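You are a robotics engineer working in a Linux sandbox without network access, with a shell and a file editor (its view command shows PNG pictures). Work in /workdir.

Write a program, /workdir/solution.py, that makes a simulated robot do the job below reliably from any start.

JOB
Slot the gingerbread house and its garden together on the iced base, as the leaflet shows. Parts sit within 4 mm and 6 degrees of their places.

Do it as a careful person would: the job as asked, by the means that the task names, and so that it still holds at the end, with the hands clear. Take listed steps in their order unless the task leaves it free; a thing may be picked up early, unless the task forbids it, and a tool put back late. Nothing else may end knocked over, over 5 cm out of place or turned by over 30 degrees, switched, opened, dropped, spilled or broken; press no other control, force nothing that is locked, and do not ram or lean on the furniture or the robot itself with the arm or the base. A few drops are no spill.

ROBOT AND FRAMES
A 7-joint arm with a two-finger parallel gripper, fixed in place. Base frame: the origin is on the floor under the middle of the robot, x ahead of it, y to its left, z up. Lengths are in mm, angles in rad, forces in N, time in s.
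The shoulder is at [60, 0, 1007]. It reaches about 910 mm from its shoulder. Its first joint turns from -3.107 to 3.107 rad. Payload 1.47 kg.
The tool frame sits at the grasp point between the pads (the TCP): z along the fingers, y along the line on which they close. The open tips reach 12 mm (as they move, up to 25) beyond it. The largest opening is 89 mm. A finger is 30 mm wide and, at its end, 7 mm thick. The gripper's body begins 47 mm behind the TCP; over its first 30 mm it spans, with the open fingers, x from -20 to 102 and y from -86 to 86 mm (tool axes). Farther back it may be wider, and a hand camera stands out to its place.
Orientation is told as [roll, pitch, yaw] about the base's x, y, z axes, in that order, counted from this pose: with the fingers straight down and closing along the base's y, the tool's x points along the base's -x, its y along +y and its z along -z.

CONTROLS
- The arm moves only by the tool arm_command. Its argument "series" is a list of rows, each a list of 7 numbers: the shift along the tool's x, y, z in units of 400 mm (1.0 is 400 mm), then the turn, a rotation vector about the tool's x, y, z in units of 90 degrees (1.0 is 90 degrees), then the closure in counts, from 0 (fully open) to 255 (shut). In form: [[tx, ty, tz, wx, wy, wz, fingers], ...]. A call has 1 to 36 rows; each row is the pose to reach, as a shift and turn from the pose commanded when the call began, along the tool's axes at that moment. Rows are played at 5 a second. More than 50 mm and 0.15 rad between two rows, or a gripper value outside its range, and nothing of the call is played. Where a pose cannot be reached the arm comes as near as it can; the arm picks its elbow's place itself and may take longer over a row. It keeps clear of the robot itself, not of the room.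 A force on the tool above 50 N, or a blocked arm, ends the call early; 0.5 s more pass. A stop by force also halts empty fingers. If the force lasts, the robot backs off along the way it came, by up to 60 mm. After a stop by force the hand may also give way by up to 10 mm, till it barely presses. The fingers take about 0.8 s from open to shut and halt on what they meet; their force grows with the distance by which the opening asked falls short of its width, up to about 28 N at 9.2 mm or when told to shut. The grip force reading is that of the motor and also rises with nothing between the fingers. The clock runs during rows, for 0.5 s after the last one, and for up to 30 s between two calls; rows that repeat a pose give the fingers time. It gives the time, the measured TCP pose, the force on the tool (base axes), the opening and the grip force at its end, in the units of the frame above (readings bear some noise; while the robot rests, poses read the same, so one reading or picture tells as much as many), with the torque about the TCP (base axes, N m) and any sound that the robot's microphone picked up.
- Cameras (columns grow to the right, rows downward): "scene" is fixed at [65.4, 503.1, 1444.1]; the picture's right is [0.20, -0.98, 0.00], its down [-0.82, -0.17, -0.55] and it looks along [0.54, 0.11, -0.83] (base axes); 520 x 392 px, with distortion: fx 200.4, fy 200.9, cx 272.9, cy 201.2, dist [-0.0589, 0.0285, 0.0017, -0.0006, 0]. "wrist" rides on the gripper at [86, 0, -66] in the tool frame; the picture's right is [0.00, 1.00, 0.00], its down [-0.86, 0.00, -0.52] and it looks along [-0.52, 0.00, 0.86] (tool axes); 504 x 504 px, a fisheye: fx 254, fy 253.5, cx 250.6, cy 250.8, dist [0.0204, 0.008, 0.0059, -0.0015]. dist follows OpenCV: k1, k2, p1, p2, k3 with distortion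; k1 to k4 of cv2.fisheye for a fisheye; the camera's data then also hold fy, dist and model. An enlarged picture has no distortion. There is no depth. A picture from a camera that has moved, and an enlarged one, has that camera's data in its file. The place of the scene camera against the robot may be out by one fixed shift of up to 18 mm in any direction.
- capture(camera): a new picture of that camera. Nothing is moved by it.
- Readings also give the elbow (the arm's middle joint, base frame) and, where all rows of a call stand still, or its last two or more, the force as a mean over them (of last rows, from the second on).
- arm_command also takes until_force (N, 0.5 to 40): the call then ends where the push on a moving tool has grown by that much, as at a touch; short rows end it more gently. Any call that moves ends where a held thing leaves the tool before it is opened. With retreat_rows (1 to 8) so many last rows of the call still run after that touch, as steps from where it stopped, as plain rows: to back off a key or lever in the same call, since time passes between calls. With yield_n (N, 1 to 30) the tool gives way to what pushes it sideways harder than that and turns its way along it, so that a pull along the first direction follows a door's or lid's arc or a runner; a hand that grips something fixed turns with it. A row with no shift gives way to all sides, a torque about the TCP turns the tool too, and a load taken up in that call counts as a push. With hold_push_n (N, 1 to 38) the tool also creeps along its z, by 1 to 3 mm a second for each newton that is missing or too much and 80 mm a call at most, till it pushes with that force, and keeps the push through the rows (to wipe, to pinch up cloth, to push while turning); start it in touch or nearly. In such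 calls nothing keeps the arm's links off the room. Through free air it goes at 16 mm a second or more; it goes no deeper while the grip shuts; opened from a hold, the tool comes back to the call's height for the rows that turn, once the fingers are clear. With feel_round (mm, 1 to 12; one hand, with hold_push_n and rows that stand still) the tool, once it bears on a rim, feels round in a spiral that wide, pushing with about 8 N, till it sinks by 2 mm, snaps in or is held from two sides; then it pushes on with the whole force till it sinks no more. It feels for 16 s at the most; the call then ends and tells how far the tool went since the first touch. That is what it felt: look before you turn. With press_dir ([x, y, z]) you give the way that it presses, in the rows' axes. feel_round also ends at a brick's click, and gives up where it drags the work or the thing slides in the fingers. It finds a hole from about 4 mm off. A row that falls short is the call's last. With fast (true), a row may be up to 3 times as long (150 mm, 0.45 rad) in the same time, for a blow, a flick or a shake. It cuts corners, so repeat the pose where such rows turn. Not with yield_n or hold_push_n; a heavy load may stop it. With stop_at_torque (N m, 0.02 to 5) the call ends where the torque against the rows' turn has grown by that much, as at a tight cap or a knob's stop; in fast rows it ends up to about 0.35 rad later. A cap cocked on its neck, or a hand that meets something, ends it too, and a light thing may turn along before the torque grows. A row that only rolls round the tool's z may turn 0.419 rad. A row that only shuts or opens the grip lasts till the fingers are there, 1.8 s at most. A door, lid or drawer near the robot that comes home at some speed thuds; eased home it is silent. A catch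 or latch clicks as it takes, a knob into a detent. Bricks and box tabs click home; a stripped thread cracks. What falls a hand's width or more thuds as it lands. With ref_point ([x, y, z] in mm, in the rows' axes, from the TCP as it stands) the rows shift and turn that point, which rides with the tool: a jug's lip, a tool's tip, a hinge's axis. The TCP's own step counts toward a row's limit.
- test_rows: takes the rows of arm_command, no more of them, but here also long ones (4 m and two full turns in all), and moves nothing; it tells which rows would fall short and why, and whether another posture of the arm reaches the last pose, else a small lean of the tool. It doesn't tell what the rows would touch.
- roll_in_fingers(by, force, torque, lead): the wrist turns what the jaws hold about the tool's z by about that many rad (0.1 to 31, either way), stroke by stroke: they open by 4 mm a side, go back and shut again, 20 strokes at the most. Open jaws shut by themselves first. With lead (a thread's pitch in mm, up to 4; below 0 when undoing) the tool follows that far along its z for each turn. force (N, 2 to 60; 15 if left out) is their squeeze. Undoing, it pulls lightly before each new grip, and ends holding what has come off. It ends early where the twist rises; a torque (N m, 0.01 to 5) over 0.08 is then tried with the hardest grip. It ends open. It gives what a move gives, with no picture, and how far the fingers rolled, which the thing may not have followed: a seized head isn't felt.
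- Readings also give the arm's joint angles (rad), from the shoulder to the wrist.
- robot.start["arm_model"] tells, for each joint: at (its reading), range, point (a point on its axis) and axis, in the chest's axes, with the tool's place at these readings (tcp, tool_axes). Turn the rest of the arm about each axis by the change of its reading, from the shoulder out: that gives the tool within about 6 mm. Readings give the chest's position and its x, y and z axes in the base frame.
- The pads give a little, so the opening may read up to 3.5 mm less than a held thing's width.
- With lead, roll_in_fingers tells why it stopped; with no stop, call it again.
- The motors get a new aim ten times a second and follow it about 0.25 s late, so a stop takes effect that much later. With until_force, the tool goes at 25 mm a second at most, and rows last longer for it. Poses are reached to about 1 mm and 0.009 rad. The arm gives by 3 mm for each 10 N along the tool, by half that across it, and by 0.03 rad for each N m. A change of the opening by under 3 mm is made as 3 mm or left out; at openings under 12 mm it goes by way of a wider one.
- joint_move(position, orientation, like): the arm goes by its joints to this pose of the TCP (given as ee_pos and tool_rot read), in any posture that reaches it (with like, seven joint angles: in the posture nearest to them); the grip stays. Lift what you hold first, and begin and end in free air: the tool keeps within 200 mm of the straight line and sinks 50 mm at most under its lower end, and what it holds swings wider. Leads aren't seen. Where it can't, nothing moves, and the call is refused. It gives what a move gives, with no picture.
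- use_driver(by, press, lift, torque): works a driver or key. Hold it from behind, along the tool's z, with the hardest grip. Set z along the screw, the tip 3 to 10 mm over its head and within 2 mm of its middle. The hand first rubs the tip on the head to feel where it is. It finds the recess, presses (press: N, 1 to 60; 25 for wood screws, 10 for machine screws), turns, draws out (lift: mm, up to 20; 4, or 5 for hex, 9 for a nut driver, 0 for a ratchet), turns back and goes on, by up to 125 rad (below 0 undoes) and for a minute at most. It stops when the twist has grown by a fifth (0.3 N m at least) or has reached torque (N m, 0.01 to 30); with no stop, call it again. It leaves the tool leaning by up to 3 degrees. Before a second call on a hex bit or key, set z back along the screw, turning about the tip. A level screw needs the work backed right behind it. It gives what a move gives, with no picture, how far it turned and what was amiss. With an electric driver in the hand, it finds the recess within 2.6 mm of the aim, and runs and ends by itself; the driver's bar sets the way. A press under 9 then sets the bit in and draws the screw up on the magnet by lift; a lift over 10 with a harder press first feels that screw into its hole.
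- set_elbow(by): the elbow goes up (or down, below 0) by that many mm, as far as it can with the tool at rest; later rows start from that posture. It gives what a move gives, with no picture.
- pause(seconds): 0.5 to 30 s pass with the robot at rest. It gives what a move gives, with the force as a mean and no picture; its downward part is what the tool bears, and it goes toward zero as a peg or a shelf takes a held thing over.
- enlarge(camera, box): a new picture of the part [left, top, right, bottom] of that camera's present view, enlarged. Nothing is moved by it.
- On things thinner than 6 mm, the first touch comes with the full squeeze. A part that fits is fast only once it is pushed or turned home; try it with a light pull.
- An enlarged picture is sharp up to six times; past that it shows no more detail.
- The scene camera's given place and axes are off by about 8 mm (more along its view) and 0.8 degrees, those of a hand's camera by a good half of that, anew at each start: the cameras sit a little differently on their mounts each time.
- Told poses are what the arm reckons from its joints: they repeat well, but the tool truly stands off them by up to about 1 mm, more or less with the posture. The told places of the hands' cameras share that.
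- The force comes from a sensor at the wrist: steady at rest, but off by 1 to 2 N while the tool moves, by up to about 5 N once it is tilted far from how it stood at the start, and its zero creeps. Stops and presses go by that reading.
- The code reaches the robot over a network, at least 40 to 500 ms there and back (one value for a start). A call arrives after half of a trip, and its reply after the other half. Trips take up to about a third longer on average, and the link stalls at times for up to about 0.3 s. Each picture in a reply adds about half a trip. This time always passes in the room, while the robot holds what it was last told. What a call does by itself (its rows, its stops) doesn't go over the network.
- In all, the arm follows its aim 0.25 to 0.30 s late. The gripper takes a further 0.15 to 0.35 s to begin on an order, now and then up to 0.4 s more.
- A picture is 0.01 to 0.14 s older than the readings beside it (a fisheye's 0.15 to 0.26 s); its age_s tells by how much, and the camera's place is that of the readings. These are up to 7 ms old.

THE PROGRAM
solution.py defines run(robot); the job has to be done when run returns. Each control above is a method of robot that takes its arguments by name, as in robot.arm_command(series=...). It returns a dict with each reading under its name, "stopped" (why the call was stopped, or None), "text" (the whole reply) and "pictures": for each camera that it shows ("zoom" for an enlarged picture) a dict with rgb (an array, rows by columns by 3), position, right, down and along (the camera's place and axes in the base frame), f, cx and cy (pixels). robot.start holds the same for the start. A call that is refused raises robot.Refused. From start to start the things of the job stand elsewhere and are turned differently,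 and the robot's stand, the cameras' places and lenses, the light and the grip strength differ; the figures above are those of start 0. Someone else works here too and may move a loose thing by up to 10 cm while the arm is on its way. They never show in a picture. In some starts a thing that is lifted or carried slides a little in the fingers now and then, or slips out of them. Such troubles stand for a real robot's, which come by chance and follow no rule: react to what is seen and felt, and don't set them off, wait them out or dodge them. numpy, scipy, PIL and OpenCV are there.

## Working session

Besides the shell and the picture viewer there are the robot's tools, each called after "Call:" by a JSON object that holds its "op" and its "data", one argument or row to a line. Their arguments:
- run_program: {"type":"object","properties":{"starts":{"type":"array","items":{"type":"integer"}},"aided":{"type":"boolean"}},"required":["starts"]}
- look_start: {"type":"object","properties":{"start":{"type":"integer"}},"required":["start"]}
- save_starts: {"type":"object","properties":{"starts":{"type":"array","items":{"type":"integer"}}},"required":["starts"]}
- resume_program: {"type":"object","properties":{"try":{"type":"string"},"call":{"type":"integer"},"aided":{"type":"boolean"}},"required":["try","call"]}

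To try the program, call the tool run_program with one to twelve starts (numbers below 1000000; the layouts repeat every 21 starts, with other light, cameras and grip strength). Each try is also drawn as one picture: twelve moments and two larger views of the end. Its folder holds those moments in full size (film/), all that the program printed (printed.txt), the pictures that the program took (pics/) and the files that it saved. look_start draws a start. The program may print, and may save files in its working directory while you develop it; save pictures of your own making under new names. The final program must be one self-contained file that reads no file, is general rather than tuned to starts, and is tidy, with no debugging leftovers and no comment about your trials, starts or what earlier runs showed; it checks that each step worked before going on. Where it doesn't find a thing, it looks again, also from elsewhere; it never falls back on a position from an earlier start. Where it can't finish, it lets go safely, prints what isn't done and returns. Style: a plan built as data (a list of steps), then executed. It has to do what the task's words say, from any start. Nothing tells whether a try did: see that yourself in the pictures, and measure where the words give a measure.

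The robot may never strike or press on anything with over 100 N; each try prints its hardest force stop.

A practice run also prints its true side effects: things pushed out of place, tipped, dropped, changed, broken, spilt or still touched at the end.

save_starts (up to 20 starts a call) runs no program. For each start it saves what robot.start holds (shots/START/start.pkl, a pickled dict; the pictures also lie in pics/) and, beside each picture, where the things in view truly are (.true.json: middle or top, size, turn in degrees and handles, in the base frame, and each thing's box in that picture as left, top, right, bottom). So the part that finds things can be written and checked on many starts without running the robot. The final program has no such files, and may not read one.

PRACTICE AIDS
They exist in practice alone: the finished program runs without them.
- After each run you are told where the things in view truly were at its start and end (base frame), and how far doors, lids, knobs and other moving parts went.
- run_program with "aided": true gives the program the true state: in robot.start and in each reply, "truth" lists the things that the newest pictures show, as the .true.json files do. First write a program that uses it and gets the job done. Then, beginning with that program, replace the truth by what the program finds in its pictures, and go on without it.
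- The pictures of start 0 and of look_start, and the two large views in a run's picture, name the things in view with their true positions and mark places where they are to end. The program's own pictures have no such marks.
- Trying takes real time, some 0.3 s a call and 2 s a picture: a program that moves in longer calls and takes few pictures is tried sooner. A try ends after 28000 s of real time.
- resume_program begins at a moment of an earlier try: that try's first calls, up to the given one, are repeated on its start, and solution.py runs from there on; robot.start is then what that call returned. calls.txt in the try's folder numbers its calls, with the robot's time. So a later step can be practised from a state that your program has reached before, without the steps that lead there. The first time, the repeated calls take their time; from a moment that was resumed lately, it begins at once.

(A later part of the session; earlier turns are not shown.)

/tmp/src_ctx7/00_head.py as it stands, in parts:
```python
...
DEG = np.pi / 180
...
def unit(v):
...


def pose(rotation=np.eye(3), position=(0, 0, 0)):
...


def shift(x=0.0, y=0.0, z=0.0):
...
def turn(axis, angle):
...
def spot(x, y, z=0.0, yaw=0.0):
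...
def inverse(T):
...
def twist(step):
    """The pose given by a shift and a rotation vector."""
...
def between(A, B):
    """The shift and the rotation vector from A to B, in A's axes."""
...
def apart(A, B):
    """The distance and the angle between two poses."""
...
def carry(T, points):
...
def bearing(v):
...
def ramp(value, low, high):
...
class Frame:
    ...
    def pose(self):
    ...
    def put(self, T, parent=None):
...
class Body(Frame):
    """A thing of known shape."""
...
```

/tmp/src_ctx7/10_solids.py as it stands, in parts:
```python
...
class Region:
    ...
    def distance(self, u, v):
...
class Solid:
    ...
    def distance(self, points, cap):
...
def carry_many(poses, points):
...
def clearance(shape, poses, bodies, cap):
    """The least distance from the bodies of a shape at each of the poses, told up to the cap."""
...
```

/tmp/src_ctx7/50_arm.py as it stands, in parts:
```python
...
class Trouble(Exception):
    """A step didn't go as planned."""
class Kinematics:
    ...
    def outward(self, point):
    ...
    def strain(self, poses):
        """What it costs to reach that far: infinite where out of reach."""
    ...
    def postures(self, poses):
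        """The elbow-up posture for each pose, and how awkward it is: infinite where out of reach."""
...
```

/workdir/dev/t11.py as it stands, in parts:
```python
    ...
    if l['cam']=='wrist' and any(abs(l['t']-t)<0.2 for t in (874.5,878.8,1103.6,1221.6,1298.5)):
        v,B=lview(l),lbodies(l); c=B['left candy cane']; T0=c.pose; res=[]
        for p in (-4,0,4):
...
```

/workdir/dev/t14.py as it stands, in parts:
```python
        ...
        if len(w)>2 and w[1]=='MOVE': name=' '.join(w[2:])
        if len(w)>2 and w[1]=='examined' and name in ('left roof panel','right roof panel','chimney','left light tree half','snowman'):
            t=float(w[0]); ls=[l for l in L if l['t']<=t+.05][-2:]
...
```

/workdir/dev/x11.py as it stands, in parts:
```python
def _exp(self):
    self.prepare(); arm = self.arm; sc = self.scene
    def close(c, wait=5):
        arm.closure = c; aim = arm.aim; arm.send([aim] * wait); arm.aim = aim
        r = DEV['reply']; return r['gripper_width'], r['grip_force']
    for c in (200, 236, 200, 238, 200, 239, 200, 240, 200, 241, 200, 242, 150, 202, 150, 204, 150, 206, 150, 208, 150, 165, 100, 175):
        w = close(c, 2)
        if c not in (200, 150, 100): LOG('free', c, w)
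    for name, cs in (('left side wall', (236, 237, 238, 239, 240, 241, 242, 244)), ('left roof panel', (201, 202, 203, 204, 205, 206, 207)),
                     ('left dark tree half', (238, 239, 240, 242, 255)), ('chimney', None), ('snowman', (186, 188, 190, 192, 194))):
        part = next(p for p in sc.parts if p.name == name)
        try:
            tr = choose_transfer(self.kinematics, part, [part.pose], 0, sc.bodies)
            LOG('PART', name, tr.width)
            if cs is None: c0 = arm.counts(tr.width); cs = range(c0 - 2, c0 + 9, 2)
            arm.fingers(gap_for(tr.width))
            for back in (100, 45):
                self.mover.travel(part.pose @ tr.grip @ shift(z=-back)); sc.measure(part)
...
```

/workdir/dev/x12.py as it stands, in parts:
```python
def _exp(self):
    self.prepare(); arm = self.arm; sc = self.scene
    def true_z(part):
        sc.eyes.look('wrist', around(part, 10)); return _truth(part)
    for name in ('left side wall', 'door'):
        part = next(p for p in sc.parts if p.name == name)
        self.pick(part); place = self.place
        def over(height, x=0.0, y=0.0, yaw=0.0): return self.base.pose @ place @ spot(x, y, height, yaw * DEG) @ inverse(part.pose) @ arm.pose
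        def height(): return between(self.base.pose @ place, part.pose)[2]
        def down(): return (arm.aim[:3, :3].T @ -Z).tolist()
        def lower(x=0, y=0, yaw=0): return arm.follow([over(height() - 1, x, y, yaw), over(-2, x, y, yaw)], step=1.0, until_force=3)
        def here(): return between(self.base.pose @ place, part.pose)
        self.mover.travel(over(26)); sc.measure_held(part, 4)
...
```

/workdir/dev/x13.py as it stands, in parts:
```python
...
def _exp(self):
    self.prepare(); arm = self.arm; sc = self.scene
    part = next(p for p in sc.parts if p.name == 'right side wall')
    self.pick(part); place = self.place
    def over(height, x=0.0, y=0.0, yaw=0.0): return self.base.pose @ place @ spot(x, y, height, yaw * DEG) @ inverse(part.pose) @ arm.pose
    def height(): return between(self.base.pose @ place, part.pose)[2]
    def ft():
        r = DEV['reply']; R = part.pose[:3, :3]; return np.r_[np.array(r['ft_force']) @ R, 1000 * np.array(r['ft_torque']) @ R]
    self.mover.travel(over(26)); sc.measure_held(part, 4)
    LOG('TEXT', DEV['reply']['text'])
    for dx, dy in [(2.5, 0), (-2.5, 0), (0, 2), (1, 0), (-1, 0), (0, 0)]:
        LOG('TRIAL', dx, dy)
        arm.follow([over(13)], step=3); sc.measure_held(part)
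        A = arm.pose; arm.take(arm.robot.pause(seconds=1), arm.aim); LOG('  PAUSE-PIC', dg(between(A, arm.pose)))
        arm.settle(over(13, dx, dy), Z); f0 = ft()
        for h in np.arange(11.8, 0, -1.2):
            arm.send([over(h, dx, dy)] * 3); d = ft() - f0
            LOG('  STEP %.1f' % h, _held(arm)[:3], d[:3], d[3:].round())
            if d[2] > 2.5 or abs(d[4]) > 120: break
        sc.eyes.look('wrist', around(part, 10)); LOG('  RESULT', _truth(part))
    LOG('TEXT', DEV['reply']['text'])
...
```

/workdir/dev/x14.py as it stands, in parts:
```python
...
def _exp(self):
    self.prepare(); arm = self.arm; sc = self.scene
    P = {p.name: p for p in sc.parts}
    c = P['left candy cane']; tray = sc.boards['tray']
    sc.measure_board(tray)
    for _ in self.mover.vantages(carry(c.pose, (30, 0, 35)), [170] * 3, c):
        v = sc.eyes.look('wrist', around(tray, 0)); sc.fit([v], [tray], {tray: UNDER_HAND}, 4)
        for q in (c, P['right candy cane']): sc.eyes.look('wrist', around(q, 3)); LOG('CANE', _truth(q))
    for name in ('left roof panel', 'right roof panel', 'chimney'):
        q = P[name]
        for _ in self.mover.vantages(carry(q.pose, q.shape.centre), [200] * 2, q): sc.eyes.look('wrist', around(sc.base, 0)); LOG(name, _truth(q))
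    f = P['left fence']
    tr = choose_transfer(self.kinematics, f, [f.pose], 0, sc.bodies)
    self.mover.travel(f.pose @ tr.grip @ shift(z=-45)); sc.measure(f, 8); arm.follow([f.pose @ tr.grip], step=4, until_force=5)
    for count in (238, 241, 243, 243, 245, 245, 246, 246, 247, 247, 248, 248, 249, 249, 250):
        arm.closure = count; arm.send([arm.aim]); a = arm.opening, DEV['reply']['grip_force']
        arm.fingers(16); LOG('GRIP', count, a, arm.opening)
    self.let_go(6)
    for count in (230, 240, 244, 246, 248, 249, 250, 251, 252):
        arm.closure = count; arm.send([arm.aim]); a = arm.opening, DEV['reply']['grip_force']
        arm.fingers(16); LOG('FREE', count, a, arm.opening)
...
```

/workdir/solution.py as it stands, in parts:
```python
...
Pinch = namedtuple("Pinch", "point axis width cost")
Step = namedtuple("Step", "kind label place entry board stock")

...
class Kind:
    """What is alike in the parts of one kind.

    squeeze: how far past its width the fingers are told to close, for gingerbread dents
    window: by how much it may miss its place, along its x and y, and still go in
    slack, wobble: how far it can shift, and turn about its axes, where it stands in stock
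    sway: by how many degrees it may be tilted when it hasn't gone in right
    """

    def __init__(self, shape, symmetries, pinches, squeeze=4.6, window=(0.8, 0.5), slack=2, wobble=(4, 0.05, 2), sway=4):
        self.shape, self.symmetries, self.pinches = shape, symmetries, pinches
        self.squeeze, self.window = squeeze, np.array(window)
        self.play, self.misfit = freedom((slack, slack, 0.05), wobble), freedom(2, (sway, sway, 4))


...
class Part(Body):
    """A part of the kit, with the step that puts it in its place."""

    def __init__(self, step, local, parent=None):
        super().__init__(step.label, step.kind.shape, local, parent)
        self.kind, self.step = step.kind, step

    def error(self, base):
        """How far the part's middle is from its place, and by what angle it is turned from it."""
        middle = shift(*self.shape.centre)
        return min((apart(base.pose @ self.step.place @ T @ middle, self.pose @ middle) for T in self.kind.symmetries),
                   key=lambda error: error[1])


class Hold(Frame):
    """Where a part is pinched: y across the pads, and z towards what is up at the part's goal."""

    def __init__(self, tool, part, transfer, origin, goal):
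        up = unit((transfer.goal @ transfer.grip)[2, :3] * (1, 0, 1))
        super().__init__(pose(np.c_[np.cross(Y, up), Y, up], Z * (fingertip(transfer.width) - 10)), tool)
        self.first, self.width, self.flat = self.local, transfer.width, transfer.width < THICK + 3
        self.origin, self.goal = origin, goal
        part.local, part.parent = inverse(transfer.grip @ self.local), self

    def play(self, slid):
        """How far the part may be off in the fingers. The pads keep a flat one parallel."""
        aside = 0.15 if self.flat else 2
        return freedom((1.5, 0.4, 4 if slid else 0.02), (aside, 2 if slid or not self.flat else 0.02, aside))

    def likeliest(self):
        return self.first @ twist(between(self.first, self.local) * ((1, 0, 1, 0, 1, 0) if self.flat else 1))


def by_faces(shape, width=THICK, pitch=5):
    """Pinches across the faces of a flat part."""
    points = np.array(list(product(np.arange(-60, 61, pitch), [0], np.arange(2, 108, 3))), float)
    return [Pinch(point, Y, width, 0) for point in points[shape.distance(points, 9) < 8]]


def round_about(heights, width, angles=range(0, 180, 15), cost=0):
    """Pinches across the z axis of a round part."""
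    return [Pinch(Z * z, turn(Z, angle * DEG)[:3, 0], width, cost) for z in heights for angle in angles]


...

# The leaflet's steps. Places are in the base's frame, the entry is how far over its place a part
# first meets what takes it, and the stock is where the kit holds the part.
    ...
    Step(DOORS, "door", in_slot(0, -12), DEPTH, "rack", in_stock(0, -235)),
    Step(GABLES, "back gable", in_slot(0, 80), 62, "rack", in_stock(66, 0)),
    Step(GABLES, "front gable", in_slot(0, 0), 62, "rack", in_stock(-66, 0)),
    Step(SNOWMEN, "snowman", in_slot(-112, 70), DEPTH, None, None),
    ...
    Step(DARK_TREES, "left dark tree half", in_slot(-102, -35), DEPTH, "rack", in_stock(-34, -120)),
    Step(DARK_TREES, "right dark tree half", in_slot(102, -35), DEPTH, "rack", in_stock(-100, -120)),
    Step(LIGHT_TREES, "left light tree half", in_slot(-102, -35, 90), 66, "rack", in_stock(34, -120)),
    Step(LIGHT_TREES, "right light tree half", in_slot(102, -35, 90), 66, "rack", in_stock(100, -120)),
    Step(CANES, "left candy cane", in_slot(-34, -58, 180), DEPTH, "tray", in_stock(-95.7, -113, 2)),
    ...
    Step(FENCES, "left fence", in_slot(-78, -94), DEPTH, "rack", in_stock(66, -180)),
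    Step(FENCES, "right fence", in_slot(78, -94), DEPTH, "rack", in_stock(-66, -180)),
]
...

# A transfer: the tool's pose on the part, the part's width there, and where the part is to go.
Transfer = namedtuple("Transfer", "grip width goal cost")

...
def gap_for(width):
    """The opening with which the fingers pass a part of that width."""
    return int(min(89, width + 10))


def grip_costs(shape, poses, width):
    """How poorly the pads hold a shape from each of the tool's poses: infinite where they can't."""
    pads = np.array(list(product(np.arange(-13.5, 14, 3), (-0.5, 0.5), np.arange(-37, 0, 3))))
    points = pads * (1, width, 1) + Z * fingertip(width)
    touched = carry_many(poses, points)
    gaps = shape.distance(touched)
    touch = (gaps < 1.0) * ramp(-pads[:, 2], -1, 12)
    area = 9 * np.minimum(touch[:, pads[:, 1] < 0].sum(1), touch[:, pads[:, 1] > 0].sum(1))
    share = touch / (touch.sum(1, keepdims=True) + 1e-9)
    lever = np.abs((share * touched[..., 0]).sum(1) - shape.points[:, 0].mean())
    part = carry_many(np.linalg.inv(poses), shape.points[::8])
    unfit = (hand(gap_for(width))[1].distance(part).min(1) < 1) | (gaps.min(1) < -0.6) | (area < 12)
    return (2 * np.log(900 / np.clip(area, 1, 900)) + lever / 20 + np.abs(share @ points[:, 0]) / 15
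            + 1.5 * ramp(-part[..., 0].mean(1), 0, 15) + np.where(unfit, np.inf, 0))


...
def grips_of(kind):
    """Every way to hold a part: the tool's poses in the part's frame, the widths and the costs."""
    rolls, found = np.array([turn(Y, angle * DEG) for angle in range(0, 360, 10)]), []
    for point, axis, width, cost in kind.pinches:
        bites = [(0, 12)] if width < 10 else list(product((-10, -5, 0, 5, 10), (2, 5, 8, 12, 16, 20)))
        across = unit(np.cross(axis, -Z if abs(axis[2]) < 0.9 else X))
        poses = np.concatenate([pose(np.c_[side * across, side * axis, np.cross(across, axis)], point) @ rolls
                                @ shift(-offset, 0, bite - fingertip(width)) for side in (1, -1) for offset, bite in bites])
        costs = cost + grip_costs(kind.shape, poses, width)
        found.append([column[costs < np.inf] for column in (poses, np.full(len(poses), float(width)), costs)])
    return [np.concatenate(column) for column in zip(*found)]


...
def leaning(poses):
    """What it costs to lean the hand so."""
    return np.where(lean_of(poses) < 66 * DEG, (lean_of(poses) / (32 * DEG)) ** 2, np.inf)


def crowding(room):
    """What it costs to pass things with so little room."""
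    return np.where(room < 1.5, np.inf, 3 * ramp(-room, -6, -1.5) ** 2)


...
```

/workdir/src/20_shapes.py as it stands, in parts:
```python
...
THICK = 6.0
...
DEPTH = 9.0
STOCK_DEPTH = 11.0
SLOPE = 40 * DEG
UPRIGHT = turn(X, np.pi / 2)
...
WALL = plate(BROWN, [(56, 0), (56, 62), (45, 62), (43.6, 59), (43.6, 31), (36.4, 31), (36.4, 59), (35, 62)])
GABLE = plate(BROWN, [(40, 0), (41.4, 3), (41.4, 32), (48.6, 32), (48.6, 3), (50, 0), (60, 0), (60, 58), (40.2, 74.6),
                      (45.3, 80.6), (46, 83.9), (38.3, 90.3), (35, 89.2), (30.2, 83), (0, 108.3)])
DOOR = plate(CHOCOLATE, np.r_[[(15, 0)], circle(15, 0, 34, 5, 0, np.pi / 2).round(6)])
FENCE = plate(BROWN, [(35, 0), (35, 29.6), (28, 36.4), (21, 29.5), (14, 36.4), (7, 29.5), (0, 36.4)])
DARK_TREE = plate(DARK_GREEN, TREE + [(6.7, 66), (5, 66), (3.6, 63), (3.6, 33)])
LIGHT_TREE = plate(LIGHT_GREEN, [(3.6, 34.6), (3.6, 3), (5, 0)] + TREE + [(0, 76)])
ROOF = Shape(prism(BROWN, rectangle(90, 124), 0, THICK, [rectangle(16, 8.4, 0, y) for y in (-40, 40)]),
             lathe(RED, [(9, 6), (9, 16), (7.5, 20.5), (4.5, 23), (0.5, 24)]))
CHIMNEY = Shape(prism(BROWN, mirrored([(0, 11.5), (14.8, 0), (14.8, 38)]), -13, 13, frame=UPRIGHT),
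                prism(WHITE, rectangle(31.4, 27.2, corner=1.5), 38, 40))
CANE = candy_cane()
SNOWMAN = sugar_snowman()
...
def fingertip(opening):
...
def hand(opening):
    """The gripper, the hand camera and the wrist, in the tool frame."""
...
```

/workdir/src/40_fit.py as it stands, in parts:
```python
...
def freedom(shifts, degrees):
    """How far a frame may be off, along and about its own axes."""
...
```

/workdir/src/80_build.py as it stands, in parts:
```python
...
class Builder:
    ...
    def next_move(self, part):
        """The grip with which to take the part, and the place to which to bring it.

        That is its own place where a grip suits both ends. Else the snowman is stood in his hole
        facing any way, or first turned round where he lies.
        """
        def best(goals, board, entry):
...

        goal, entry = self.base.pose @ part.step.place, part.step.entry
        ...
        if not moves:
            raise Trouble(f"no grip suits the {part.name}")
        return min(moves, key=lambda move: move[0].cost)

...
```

View /workdir/v/a.png

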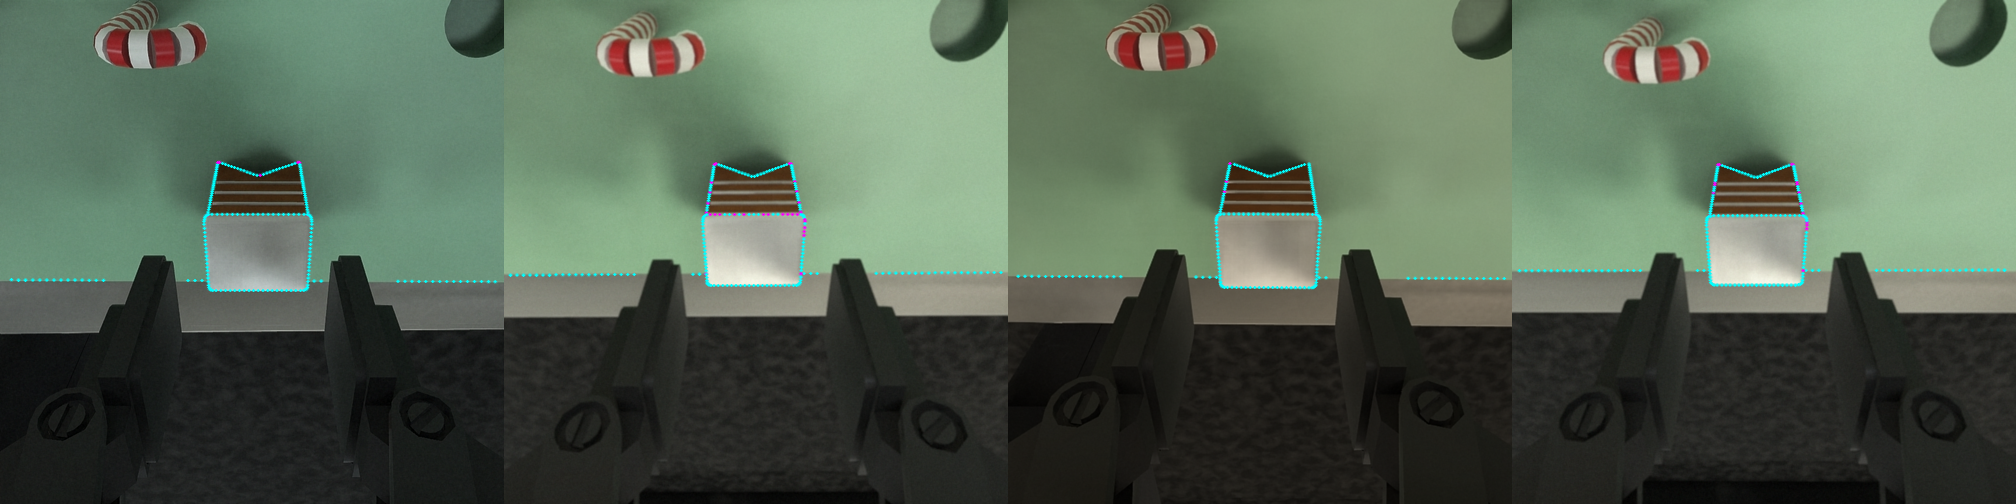

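```bash
cd /workdir; cat > src/60_plan.py <<'E'
# ---------------------------------------------------------------------------------------------
# The plan
# ---------------------------------------------------------------------------------------------

# A pinch: the point between the pads, the line on which they close, the width, and what it costs.
# One that skims takes a part that lies flat, with the pads' corners just over the ground.
Pinch = namedtuple("Pinch", "point axis width cost skims", defaults=(0, False))
Step = namedtuple("Step", "kind label place entry board stock")

AS_IS = (np.eye(4),)
EITHER_WAY = (np.eye(4), turn(Z, np.pi))
ON_A_FACE = (UPRIGHT, UPRIGHT.T)
ON_AN_END = (turn(Y, np.pi / 2), turn(Y, -np.pi / 2))
FIRMLY = 8.0


class Kind:
    """What is alike in the parts of one kind.

    rests: how it may be turned where it lies on level ground
    stances: how it may be turned where it is stood in a spare slot, to be gripped anew
    squeeze: how far past its width the fingers are told to close, for gingerbread dents
    window: by how much it may miss its place, along its x and y, and still go in
    slack, wobble: how far it can shift, and turn about its axes, where it stands in stock
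    sway: by how many degrees it may be tilted when it hasn't gone in right
    """

    def __init__(self, shape, symmetries, pinches, rests=ON_A_FACE, stances=(), squeeze=4.6, window=(0.8, 0.5),
                 slack=2, wobble=(4, 0.05, 2), sway=4):
        self.shape, self.symmetries, self.pinches = shape, symmetries, pinches
        self.rests, self.stances, self.squeeze, self.window = rests, stances, squeeze, window
        self.play, self.misfit = freedom((slack, slack, 0.05), wobble), freedom(2, (sway, sway, 4))


class Place(Frame):
    """Where a part is set, along z. The stance is its pose there.

    entry: how far over the place it first meets what takes it, or 0 where it is just set down
    """

    def __init__(self, T, board, entry, window=(2, 2), stance=np.eye(4)):
        self.put(T, board)
        self.entry, self.window, self.stance = entry, np.array(window), stance

    def goal(self, offset=(0, 0), level=0.0):
        return self.pose @ shift(*offset, level) @ self.stance


class Part(Body):
    """A part of the kit, with the step that puts it in its place."""

    def __init__(self, step, local, parent=None):
        super().__init__(step.label, step.kind.shape, local, parent)
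        self.kind, self.step = step.kind, step

    @property
    def middle(self):
        return carry(self.pose, self.shape.centre)

    def error(self, base):
        """How far the part's middle is from its place, and by what angle it is turned from it."""
        middle = shift(*self.shape.centre)
        return min((apart(base.pose @ self.step.place @ T @ middle, self.pose @ middle) for T in self.kind.symmetries),
                   key=lambda error: error[1])


class Hold(Frame):
    """Where a part is pinched: y across the pads, and z towards what is up at the part's goal."""

    def __init__(self, tool, part, transfer, origin):
        up = unit((transfer.place.goal() @ transfer.grip)[2, :3] * (1, 0, 1))
        tip = fingertip(transfer.width)
        pads = np.array(list(product(range(-15, 16), [transfer.width / 2], tip - np.arange(20))))
        gaps = part.shape.distance(carry(transfer.grip, pads), 20)
        super().__init__(pose(np.c_[np.cross(Y, up), Y, up], pads[gaps < gaps.min() + 1].mean(0) * (1, 0, 1)), tool)
        self.first, self.width, self.origin, self.place = self.local, transfer.width, origin, transfer.place
        self.flat = transfer.width < THICK + 3 and abs(transfer.grip[1, 1]) > 0.9
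        part.local, part.parent = inverse(transfer.grip @ self.local), self

    def play(self, slid):
        """How far the part may be off in the fingers. The pads keep a flat one parallel."""
        aside = 0.15 if self.flat else 2
        return freedom((1.5, 0.4, 4 if slid else 0.02), (aside, 2 if slid or not self.flat else 0.02, aside))

    def likeliest(self):
        return self.first @ twist(between(self.first, self.local) * ((1, 0, 1, 0, 1, 0) if self.flat else 1))


def by_faces(shape, width=THICK, pitch=5):
    """Pinches across the faces of a flat part."""
    points = np.array(list(product(np.arange(-60, 61, pitch), [0], np.arange(2, 108, 3))), float)
    return [Pinch(point, Y, width) for point in points[shape.distance(points, 9) < 8]]


def by_edges(width, xs, zs, degrees=0, cost=3):
    """Pinches across the edges of a flat part, on a line that slopes down to its +x by that angle."""
    return [Pinch(np.array([x, 0.0, z]), turn(Y, degrees * DEG)[:3, 0], width, cost, True) for x, z in product(xs, zs)]


def round_about(heights, width, angles=range(0, 180, 15), cost=0):
    """Pinches across the z axis of a round part."""
    return [Pinch(Z * z, turn(Z, angle * DEG)[:3, 0], width, cost) for z in heights for angle in angles]


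TREE_TIPS = by_edges(54, [0], [12]) + by_edges(45.4, [0], [31]) + by_edges(34.8, [0], [49])
GABLE_TABS = by_edges(13, [39.1], [83.4], 40) + by_edges(13, [-39.1], [83.4], -40)

WALLS = Kind(WALL, EITHER_WAY, by_faces(WALL) + by_edges(62, (-50, -25, 0, 25, 50), [31], 90), stances=ON_AN_END)
DOORS = Kind(DOOR, EITHER_WAY, by_faces(DOOR) + by_edges(30, [0], (15, 25, 31)), stances=AS_IS, squeeze=FIRMLY)
GABLES = Kind(GABLE, EITHER_WAY, by_faces(GABLE) + GABLE_TABS)
SNOWMEN = Kind(SNOWMAN, AS_IS, round_about([38], 22.6, range(-30, 31, 15)) + round_about([16.5], 30),
               AS_IS + (turn(X, 98 * DEG),), squeeze=FIRMLY, window=(0.65, 0.65), wobble=0.3)
ROOFS = Kind(ROOF, EITHER_WAY, round_about([13], 18, [0]) + round_about([13], 18, range(15, 180, 15), 3), AS_IS,
             squeeze=2.4, window=(2, 0.8), wobble=(0.05, 0.05, 4))
CHIMNEYS = Kind(CHIMNEY, EITHER_WAY, round_about([30], 31.2, [0]) + round_about([30], 27.2, [90]),
                AS_IS + ON_A_FACE + ON_AN_END + (turn(X, np.pi),), squeeze=3, window=(2, 2), wobble=(0.05, 0.05, 4), sway=0.3)
DARK_TREES = Kind(DARK_TREE, EITHER_WAY, by_faces(DARK_TREE) + TREE_TIPS, stances=AS_IS)
LIGHT_TREES = Kind(LIGHT_TREE, EITHER_WAY, by_faces(LIGHT_TREE) + TREE_TIPS, stances=AS_IS)
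CANES = Kind(CANE, AS_IS, by_faces(CANE, 8) + by_edges(8, [0], (25, 33)) + by_edges(26, [9], [52]), squeeze=FIRMLY,
             window=(0.45, 0.45), slack=0.5, wobble=(1.5, 0.5, 10))
FENCES = Kind(FENCE, EITHER_WAY, by_faces(FENCE) + by_edges(70, [0], (15, 26)) + by_edges(36.4, (-28, 0, 28), [18.2], 90),
              stances=ON_AN_END)


def in_slot(x, y, degrees=0):
    return spot(x, y, -DEPTH, degrees * DEG)


def in_stock(x, y):
    return shift(x, y, -STOCK_DEPTH)


def in_hole(x, y):
    return shift(x, y, -STOCK_DEPTH - 1) @ turn(Y, 2 * DEG)


def on_slope(side):
    return shift(35.8 * side, 40, 69.8) @ turn(Y, SLOPE * side)


# The leaflet's steps. Places are in the base's frame, the entry is how far over its place a part
# first meets what takes it, and the stock is where the kit holds the part.
PLAN = [
    Step(WALLS, "left side wall", in_slot(-45, 40, 90), DEPTH, "rack", in_stock(66, -60)),
    Step(WALLS, "right side wall", in_slot(45, 40, 90), DEPTH, "rack", in_stock(-66, -60)),
    Step(DOORS, "door", in_slot(0, -12), DEPTH, "rack", in_stock(0, -235)),
    Step(GABLES, "back gable", in_slot(0, 80), 62, "rack", in_stock(66, 0)),
    Step(GABLES, "front gable", in_slot(0, 0), 62, "rack", in_stock(-66, 0)),
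    Step(SNOWMEN, "snowman", in_slot(-112, 70), DEPTH, None, None),
    Step(ROOFS, "left roof panel", on_slope(-1), 11, "tray", shift(-64)),
    Step(ROOFS, "right roof panel", on_slope(1), 11, "tray", shift(64)),
    Step(CHIMNEYS, "chimney", shift(0, 40, 96.9), 0, "tray", shift(0, -177)),
    Step(DARK_TREES, "left dark tree half", in_slot(-102, -35), DEPTH, "rack", in_stock(-34, -120)),
    Step(DARK_TREES, "right dark tree half", in_slot(102, -35), DEPTH, "rack", in_stock(-100, -120)),
    Step(LIGHT_TREES, "left light tree half", in_slot(-102, -35, 90), 66, "rack", in_stock(34, -120)),
    Step(LIGHT_TREES, "right light tree half", in_slot(102, -35, 90), 66, "rack", in_stock(100, -120)),
    Step(CANES, "left candy cane", in_slot(-34, -58, 180), DEPTH, "tray", in_hole(-95.7, -113)),
    Step(CANES, "right candy cane", in_slot(34, -58), DEPTH, "tray", in_hole(-35.7, -113)),
    Step(FENCES, "left fence", in_slot(-78, -94), DEPTH, "rack", in_stock(66, -180)),
    Step(FENCES, "right fence", in_slot(78, -94), DEPTH, "rack", in_stock(-66, -180)),
]

SPARE_SLOTS = [step.place for step in PLAN if step.kind is FENCES]


E
cat > src/65_grips.py <<'E'
# ---------------------------------------------------------------------------------------------
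# Choosing a grip
# ---------------------------------------------------------------------------------------------

# A transfer: the tool's pose on the part, the part's width there, and the place to which it is to go.
Transfer = namedtuple("Transfer", "grip width place cost")

STANDOFF = 45.0
PAD = 15.0


def gap_for(width):
    """The opening with which the fingers pass a part of that width."""
    return int(min(89, width + 10))


def grip_costs(shape, poses, pinch):
    """How poorly the pads hold a shape from each of the tool's poses: infinite where they can't."""
    cell, width = 1.5 if pinch.skims else 3, pinch.width
    pads = np.array(list(product(np.arange(cell / 2 - PAD, PAD, cell), (-0.5, 0.5), -np.arange(cell / 3, 38, cell))))
    points = pads * (1, width, 1) + Z * fingertip(width)
    touched = carry_many(poses, points)
    gaps = shape.distance(touched)
    touch = (gaps < 1.0) * (1 if pinch.skims else ramp(-pads[:, 2], -1, 12))
    area = cell ** 2 * np.minimum(touch[:, pads[:, 1] < 0].sum(1), touch[:, pads[:, 1] > 0].sum(1))
    share = touch / (touch.sum(1, keepdims=True) + 1e-9)
    lever = np.abs((share * touched[..., 0]).sum(1) - shape.points[:, 0].mean())
    part = carry_many(np.linalg.inv(poses), shape.points[::8])
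    unfit = (hand(gap_for(width))[1].distance(part).min(1) < 1) | (gaps.min(1) < -0.6) | (area < 4 * cell)
    return (2 * np.log(900 / np.clip(area, 1, 900)) + lever / 20 + np.abs(share @ points[:, 0]) / 15
            + 1.5 * ramp(-part[..., 0].mean(1), 0, 15) + np.where(unfit, np.inf, 0))


def approaches(shape, pinch):
    """The tool's poses, in the part's frame, that make the pinch."""
    point, axis, width = pinch[:3]
    if pinch.skims:
        frames = [pose(np.c_[np.cross(side * axis, down), side * axis, down], point + (shape.high[1] - 0.5 + more) * down)
                  for side in (1, -1) for down in (Y, -Y) for more in (0, 5)]
        leans = [shift(x) @ turn(Y, angle * DEG) @ shift(np.sign(angle) * PAD)
                 for angle in range(-65, 66, 5) if abs(angle) > 10 for x in (-2, 0, 2)]
        moves = leans + [shift(x) for x in (-10.5, -5, 0, 5, 10.5)]
    else:
        across = unit(np.cross(axis, -Z if abs(axis[2]) < 0.9 else X))
        frames = [pose(np.c_[side * across, side * axis, np.cross(across, axis)], point) for side in (1, -1)]
        bites = [(0, 12)] if width < 10 else list(product((-10, -5, 0, 5, 10), (2, 5, 8, 12, 16, 20)))
        moves = [turn(Y, angle * DEG) @ shift(-offset, 0, bite) for angle in range(0, 360, 10) for offset, bite in bites]
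    return (np.array(frames)[:, None] @ np.array(moves) @ shift(z=-fingertip(width))).reshape(-1, 4, 4)


@lru_cache(maxsize=None)
def grips_of(kind):
    """Every way to hold a part: the tool's poses in the part's frame, the widths and the costs."""
    found = []
    for pinch in kind.pinches:
        poses = approaches(kind.shape, pinch)
        costs = pinch.cost + grip_costs(kind.shape, poses, pinch)
        found.append([column[costs < np.inf] for column in (poses, np.full(len(poses), float(pinch.width)), costs)])
    return [np.concatenate(column) for column in zip(*found)]


def lean_of(poses):
    return np.arccos(np.clip(-poses[..., 2, 2], -1, 1))


def leaning(poses):
    """What it costs to lean the hand so."""
    return np.where(lean_of(poses) < 66 * DEG, (lean_of(poses) / (32 * DEG)) ** 2, np.inf)


def crowding(room):
    """What it costs to pass things with so little room."""
    return np.where(room < 1.5, np.inf, 3 * ramp(-room, -6, -1.5) ** 2)


def stubbing(poses, width, bodies, least):
    """Infinite where a fingertip would have less than that room as it closes on that width."""
    corners = np.array(list(product((-PAD, 0, PAD), (-1, 1), (0, -10))))
    tips = carry_many(poses, np.concatenate([corners * (1, opening / 2 + 4, 1) + Z * fingertip(opening)
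                                             for opening in (width, gap_for(width))]))
    middle, stubbed = tips.mean((0, 1)), np.zeros(len(poses), bool)
    for body in bodies:
        if body.shape.distance(carry(inverse(body.pose), [middle]), 200)[0] < 200:
            stubbed |= body.shape.distance(carry(inverse(body.pose), tips), 2).min(1) < least
    return np.where(stubbed, np.inf, 0)


def choose_transfer(kinematics, part, places, scenery):
    """The best grip that takes the part from where it is to one of the places, or None.

    At a part that lies loose the fingertips may all but touch the ground.
    """
    grips, widths, own_costs = grips_of(part.kind)
    others, alone = [body for body in scenery if body is not part], [Body("", part.shape, np.eye(4))]
    best = Transfer(None, None, None, np.inf)
    for place, width in product(places, np.unique(widths)):
        fingers = hand(gap_for(width))[1]
        ends, loose = (part.pose, place.goal()), (part.parent is None, place.parent is None)
        raised = (shift(z=25) @ part.pose, place.goal(level=place.entry + 10))
        eased = [shift(z=3 * lies) @ T for T, lies in zip(ends, loose)]
        quick = [lambda g: sum(leaning(T @ g) for T in ends),
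                 lambda g: sum(np.maximum(kinematics.strain(T @ g), kinematics.strain(U @ g))
                               for T, U in zip(ends, raised))]
        quick += [lambda g, T=T, lies=lies: stubbing(T @ g, width, others, 0 if lies else 1.5)
                  for T, lies in zip(ends, loose)]
        thorough = [lambda g: crowding(3 * clearance(fingers, g, alone, 2))]
        thorough += [lambda g, T=T: crowding(clearance(fingers, T @ g, others, 6)) for T in eased]
        thorough += [lambda g, T=T: kinematics.postures(T @ g)[1] - kinematics.strain(T @ g) for T in ends]
        thorough += [lambda g, T=T, back=back: crowding(2 * clearance(fingers, T @ g @ shift(z=-back), others, 3))
                     for T in ends for back in (STANDOFF / 2, STANDOFF)]
        costs = own_costs.copy()

        def sift(rest, checks):
            for check in checks:
                if len(rest):
                    costs[rest] += check(grips[rest])
                    rest = rest[costs[rest] < best.cost]
            return rest[np.argsort(costs[rest])]

        hopeful = sift(np.flatnonzero((widths == width) & (costs < best.cost)), quick)[:1500]
        for batch in np.array_split(hopeful, len(hopeful) // 25 + 1):
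            for k in sift(batch[costs[batch] < best.cost], thorough)[:1]:
                best = Transfer(grips[k], width, place, costs[k])
    return best if best.cost < np.inf else None


def stood(shape, T):
    """The pose of a shape, turned as T, with its middle over the origin and its lowest point at z = 0."""
    points = carry(T, shape.edges.points)
    return shift(*-carry(T, shape.centre)[:2], -points[:, 2].min()) @ T


class Planner:
    """Chooses where a part goes next: to its place or, where no grip suits both ends, somewhere on the way."""

    DETOUR = 5.0

    def __init__(self, scene):
        self.scene, self.base, self.kinematics = scene, scene.base, scene.mover.kinematics

    def best(self, part, places):
        others = [body for body in self.scene.bodies if body is not part]
        return choose_transfer(self.kinematics, part, places, others)

    def is_free(self, part, place):
        others = [other for other in self.scene.parts if other is not part and other in self.scene.bodies]
        return clearance(part.shape, place.goal(), others, 4)[0] > 3

    def own_places(self, part, turns):
        step = part.step
        return [Place(self.base.pose @ step.place @ T, self.base, step.entry, part.kind.window) for T in turns]

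    def spare_places(self, part):
        """Where the part can stand to be gripped anew: in a spare slot, or turned round in its own hole."""
        if part.kind in (SNOWMEN, CANES):
            places = self.own_places(part, [turn(Z, angle * DEG) for angle in range(30, 360, 30)])
        else:
            places = [Place(self.base.pose @ slot @ T, self.base, DEPTH, (4, 0.5), stood(part.shape, stance))
                      for slot, T, stance in product(SPARE_SLOTS, EITHER_WAY, part.kind.stances)]
        return [place for place in places if self.is_free(part, place)]

    def onward(self, part):
        """The best transfer to the part's place or to a spare one."""
        direct = self.best(part, self.own_places(part, part.kind.symmetries))
        if part.parent is None and not (direct and direct.cost < self.DETOUR):
            spare = self.best(part, self.spare_places(part))
            if spare and not (direct and direct.cost < spare.cost + self.DETOUR):
                return spare
        return direct

    def clearings(self, part):
        """Points on the boards with room for the part, the roomiest first."""
        others = [body for body in self.scene.bodies if body is not part and isinstance(body, Part)]
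        points = np.concatenate([carry(board.pose, [
            (x, y, 0) for x, y in product(*np.linspace(board.shape.low + 40, board.shape.high - 40, 9).T[:2])])
            for board in self.scene.boards.values()])
        room = np.min([body.shape.distance(carry(inverse(body.pose), points + 5 * Z), 20)
                       + ramp(np.linalg.norm(points - body.middle, axis=1) - body.shape.radius, 0, 100) * 100
                       for body in others], 0)
        score = room - 0.1 * np.linalg.norm(points - part.middle, axis=1) - 0.3 * np.abs(
            np.linalg.norm(points[:, :2] - self.kinematics.points[1, :2], axis=1) - 480)
        chosen = []
        for point in points[np.argsort(-score)]:
            if all(np.linalg.norm(point - other) > 70 for other in chosen):
                chosen.append(point)
        return chosen[:6]

    def aside(self, part):
        """A transfer that lays the part down somewhere clear, so that it can go on from there."""
        fallback = None
        for point, rest in product(self.clearings(part), part.kind.rests):
            inward = bearing(-self.kinematics.outward(point))
            top = rest[:3, 0 if part.kind is WALLS else 2]
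            for angle in (0, 30, -30, 60, -60, 90, -90, 180):
                place = Place(spot(*point, inward - bearing(top) + angle * DEG), None, 0, stance=stood(part.shape, rest))
                transfer = self.is_free(part, place) and self.best(part, [place])
                if transfer and self.would_go_on(part, place):
                    return transfer
                fallback = fallback or transfer
        return fallback

    def would_go_on(self, part, place):
        before = part.local, part.parent
        part.put(place.goal())
        transfer = self.onward(part)
        part.local, part.parent = before
        return transfer is not None

    def next_transfer(self, part):
        transfer = self.onward(part) or self.aside(part)
        if not transfer:
            raise Trouble(f"no grip suits the {part.name}")
        return transfer


E
cat dev/t7.py; cat dev/lay.py
```

```text
exec(open('/workdir/dev/lay.py').read())
for i in map(int,sys.argv[1:]):
    st,B=layout(i); K=Kinematics(st); print('start',i)
    parts=[Part(s,s.stock,B[s.board]) if s.board else Part(s,B['tray'].pose@spot(170,-100,-20,1)) for s in PLAN]
    for s,p in zip(PLAN,parts):
        t0=time.time(); tr=choose_transfer(K,p,[B['base'].pose@s.place@y for y in s.kind.symmetries],s.entry,list(B.values())+parts)
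        if tr is None: print('  ',s.label,'NONE r=%.0f'%np.hypot(*(p.position[:2]-[60,0])),'%.1fs'%(time.time()-t0))
        elif len(sys.argv)==2 or tr.cost>9: print('  ',s.label,tr.grip[:3,3].round(),'x',tr.grip[:3,0].round(1),'lean %.0f %.0f'%(lean_of(p.pose@tr.grip)/DEG,lean_of(tr.goal@tr.grip)/DEG),'cost %.1f'%tr.cost,'r=%.0f'%np.hypot(*(p.position[:2]-[60,0])),'%.1fs'%(time.time()-t0))
        p.put(B['base'].pose@s.place,B['base'])
exec(open('/workdir/dev/S.py').read())
def layout(i):
    st=pickle.load(open(f'/workdir/shots/{i}/start.pkl','rb'))
    t=json.load(open(f'/workdir/shots/{i}/pics/000_scene.true.json'))['things']
    g=lambda n:[x for x in t if x['name']==n]
    b=g('iced house base')[0]; base=Body('base',BASE,spot(*b['centre'][:2],760,b['yaw']*DEG))
    G=g('gingerbread gable'); rack=Body('rack',RACK,spot(*np.mean([x['centre'][:2] for x in G],0),760,G[0]['yaw']*DEG))
    G=g('gingerbread roof panel'); tray=Body('tray',TRAY,spot(*np.mean([x['centre'][:2] for x in G],0),760,G[0]['yaw']*DEG))
    return st,dict(base=base,rack=rack,tray=tray,table=Body('table',TABLE,shift(z=740)))
```

```bash
cd /workdir; wc -l src/*.py; tail -12 src/65_grips.py; grep -n "SPARE_SLOTS" src/*.py; python3 -c "exec(open('/workdir/dev/S.py').read()); print('ok')"
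```

```text
   114 src/00_head.py
   174 src/10_solids.py
   107 src/20_shapes.py
   120 src/30_views.py
   148 src/40_fit.py
   171 src/45_search.py
   215 src/50_arm.py
   165 src/60_plan.py
   215 src/65_grips.py
   397 src/70_scene.py
   120 src/75_insert.py
   185 src/80_build.py
  2131 total
        part.put(place.goal())
        transfer = self.onward(part)
        part.local, part.parent = before
        return transfer is not None

    def next_transfer(self, part):
        transfer = self.onward(part) or self.aside(part)
        if not transfer:
            raise Trouble(f"no grip suits the {part.name}")
        return transfer


src/60_plan.py:163:SPARE_SLOTS = [step.place for step in PLAN if step.kind is FENCES]
src/65_grips.py:159:                      for slot, T, stance in product(SPARE_SLOTS, EITHER_WAY, part.kind.stances)]
ok
```

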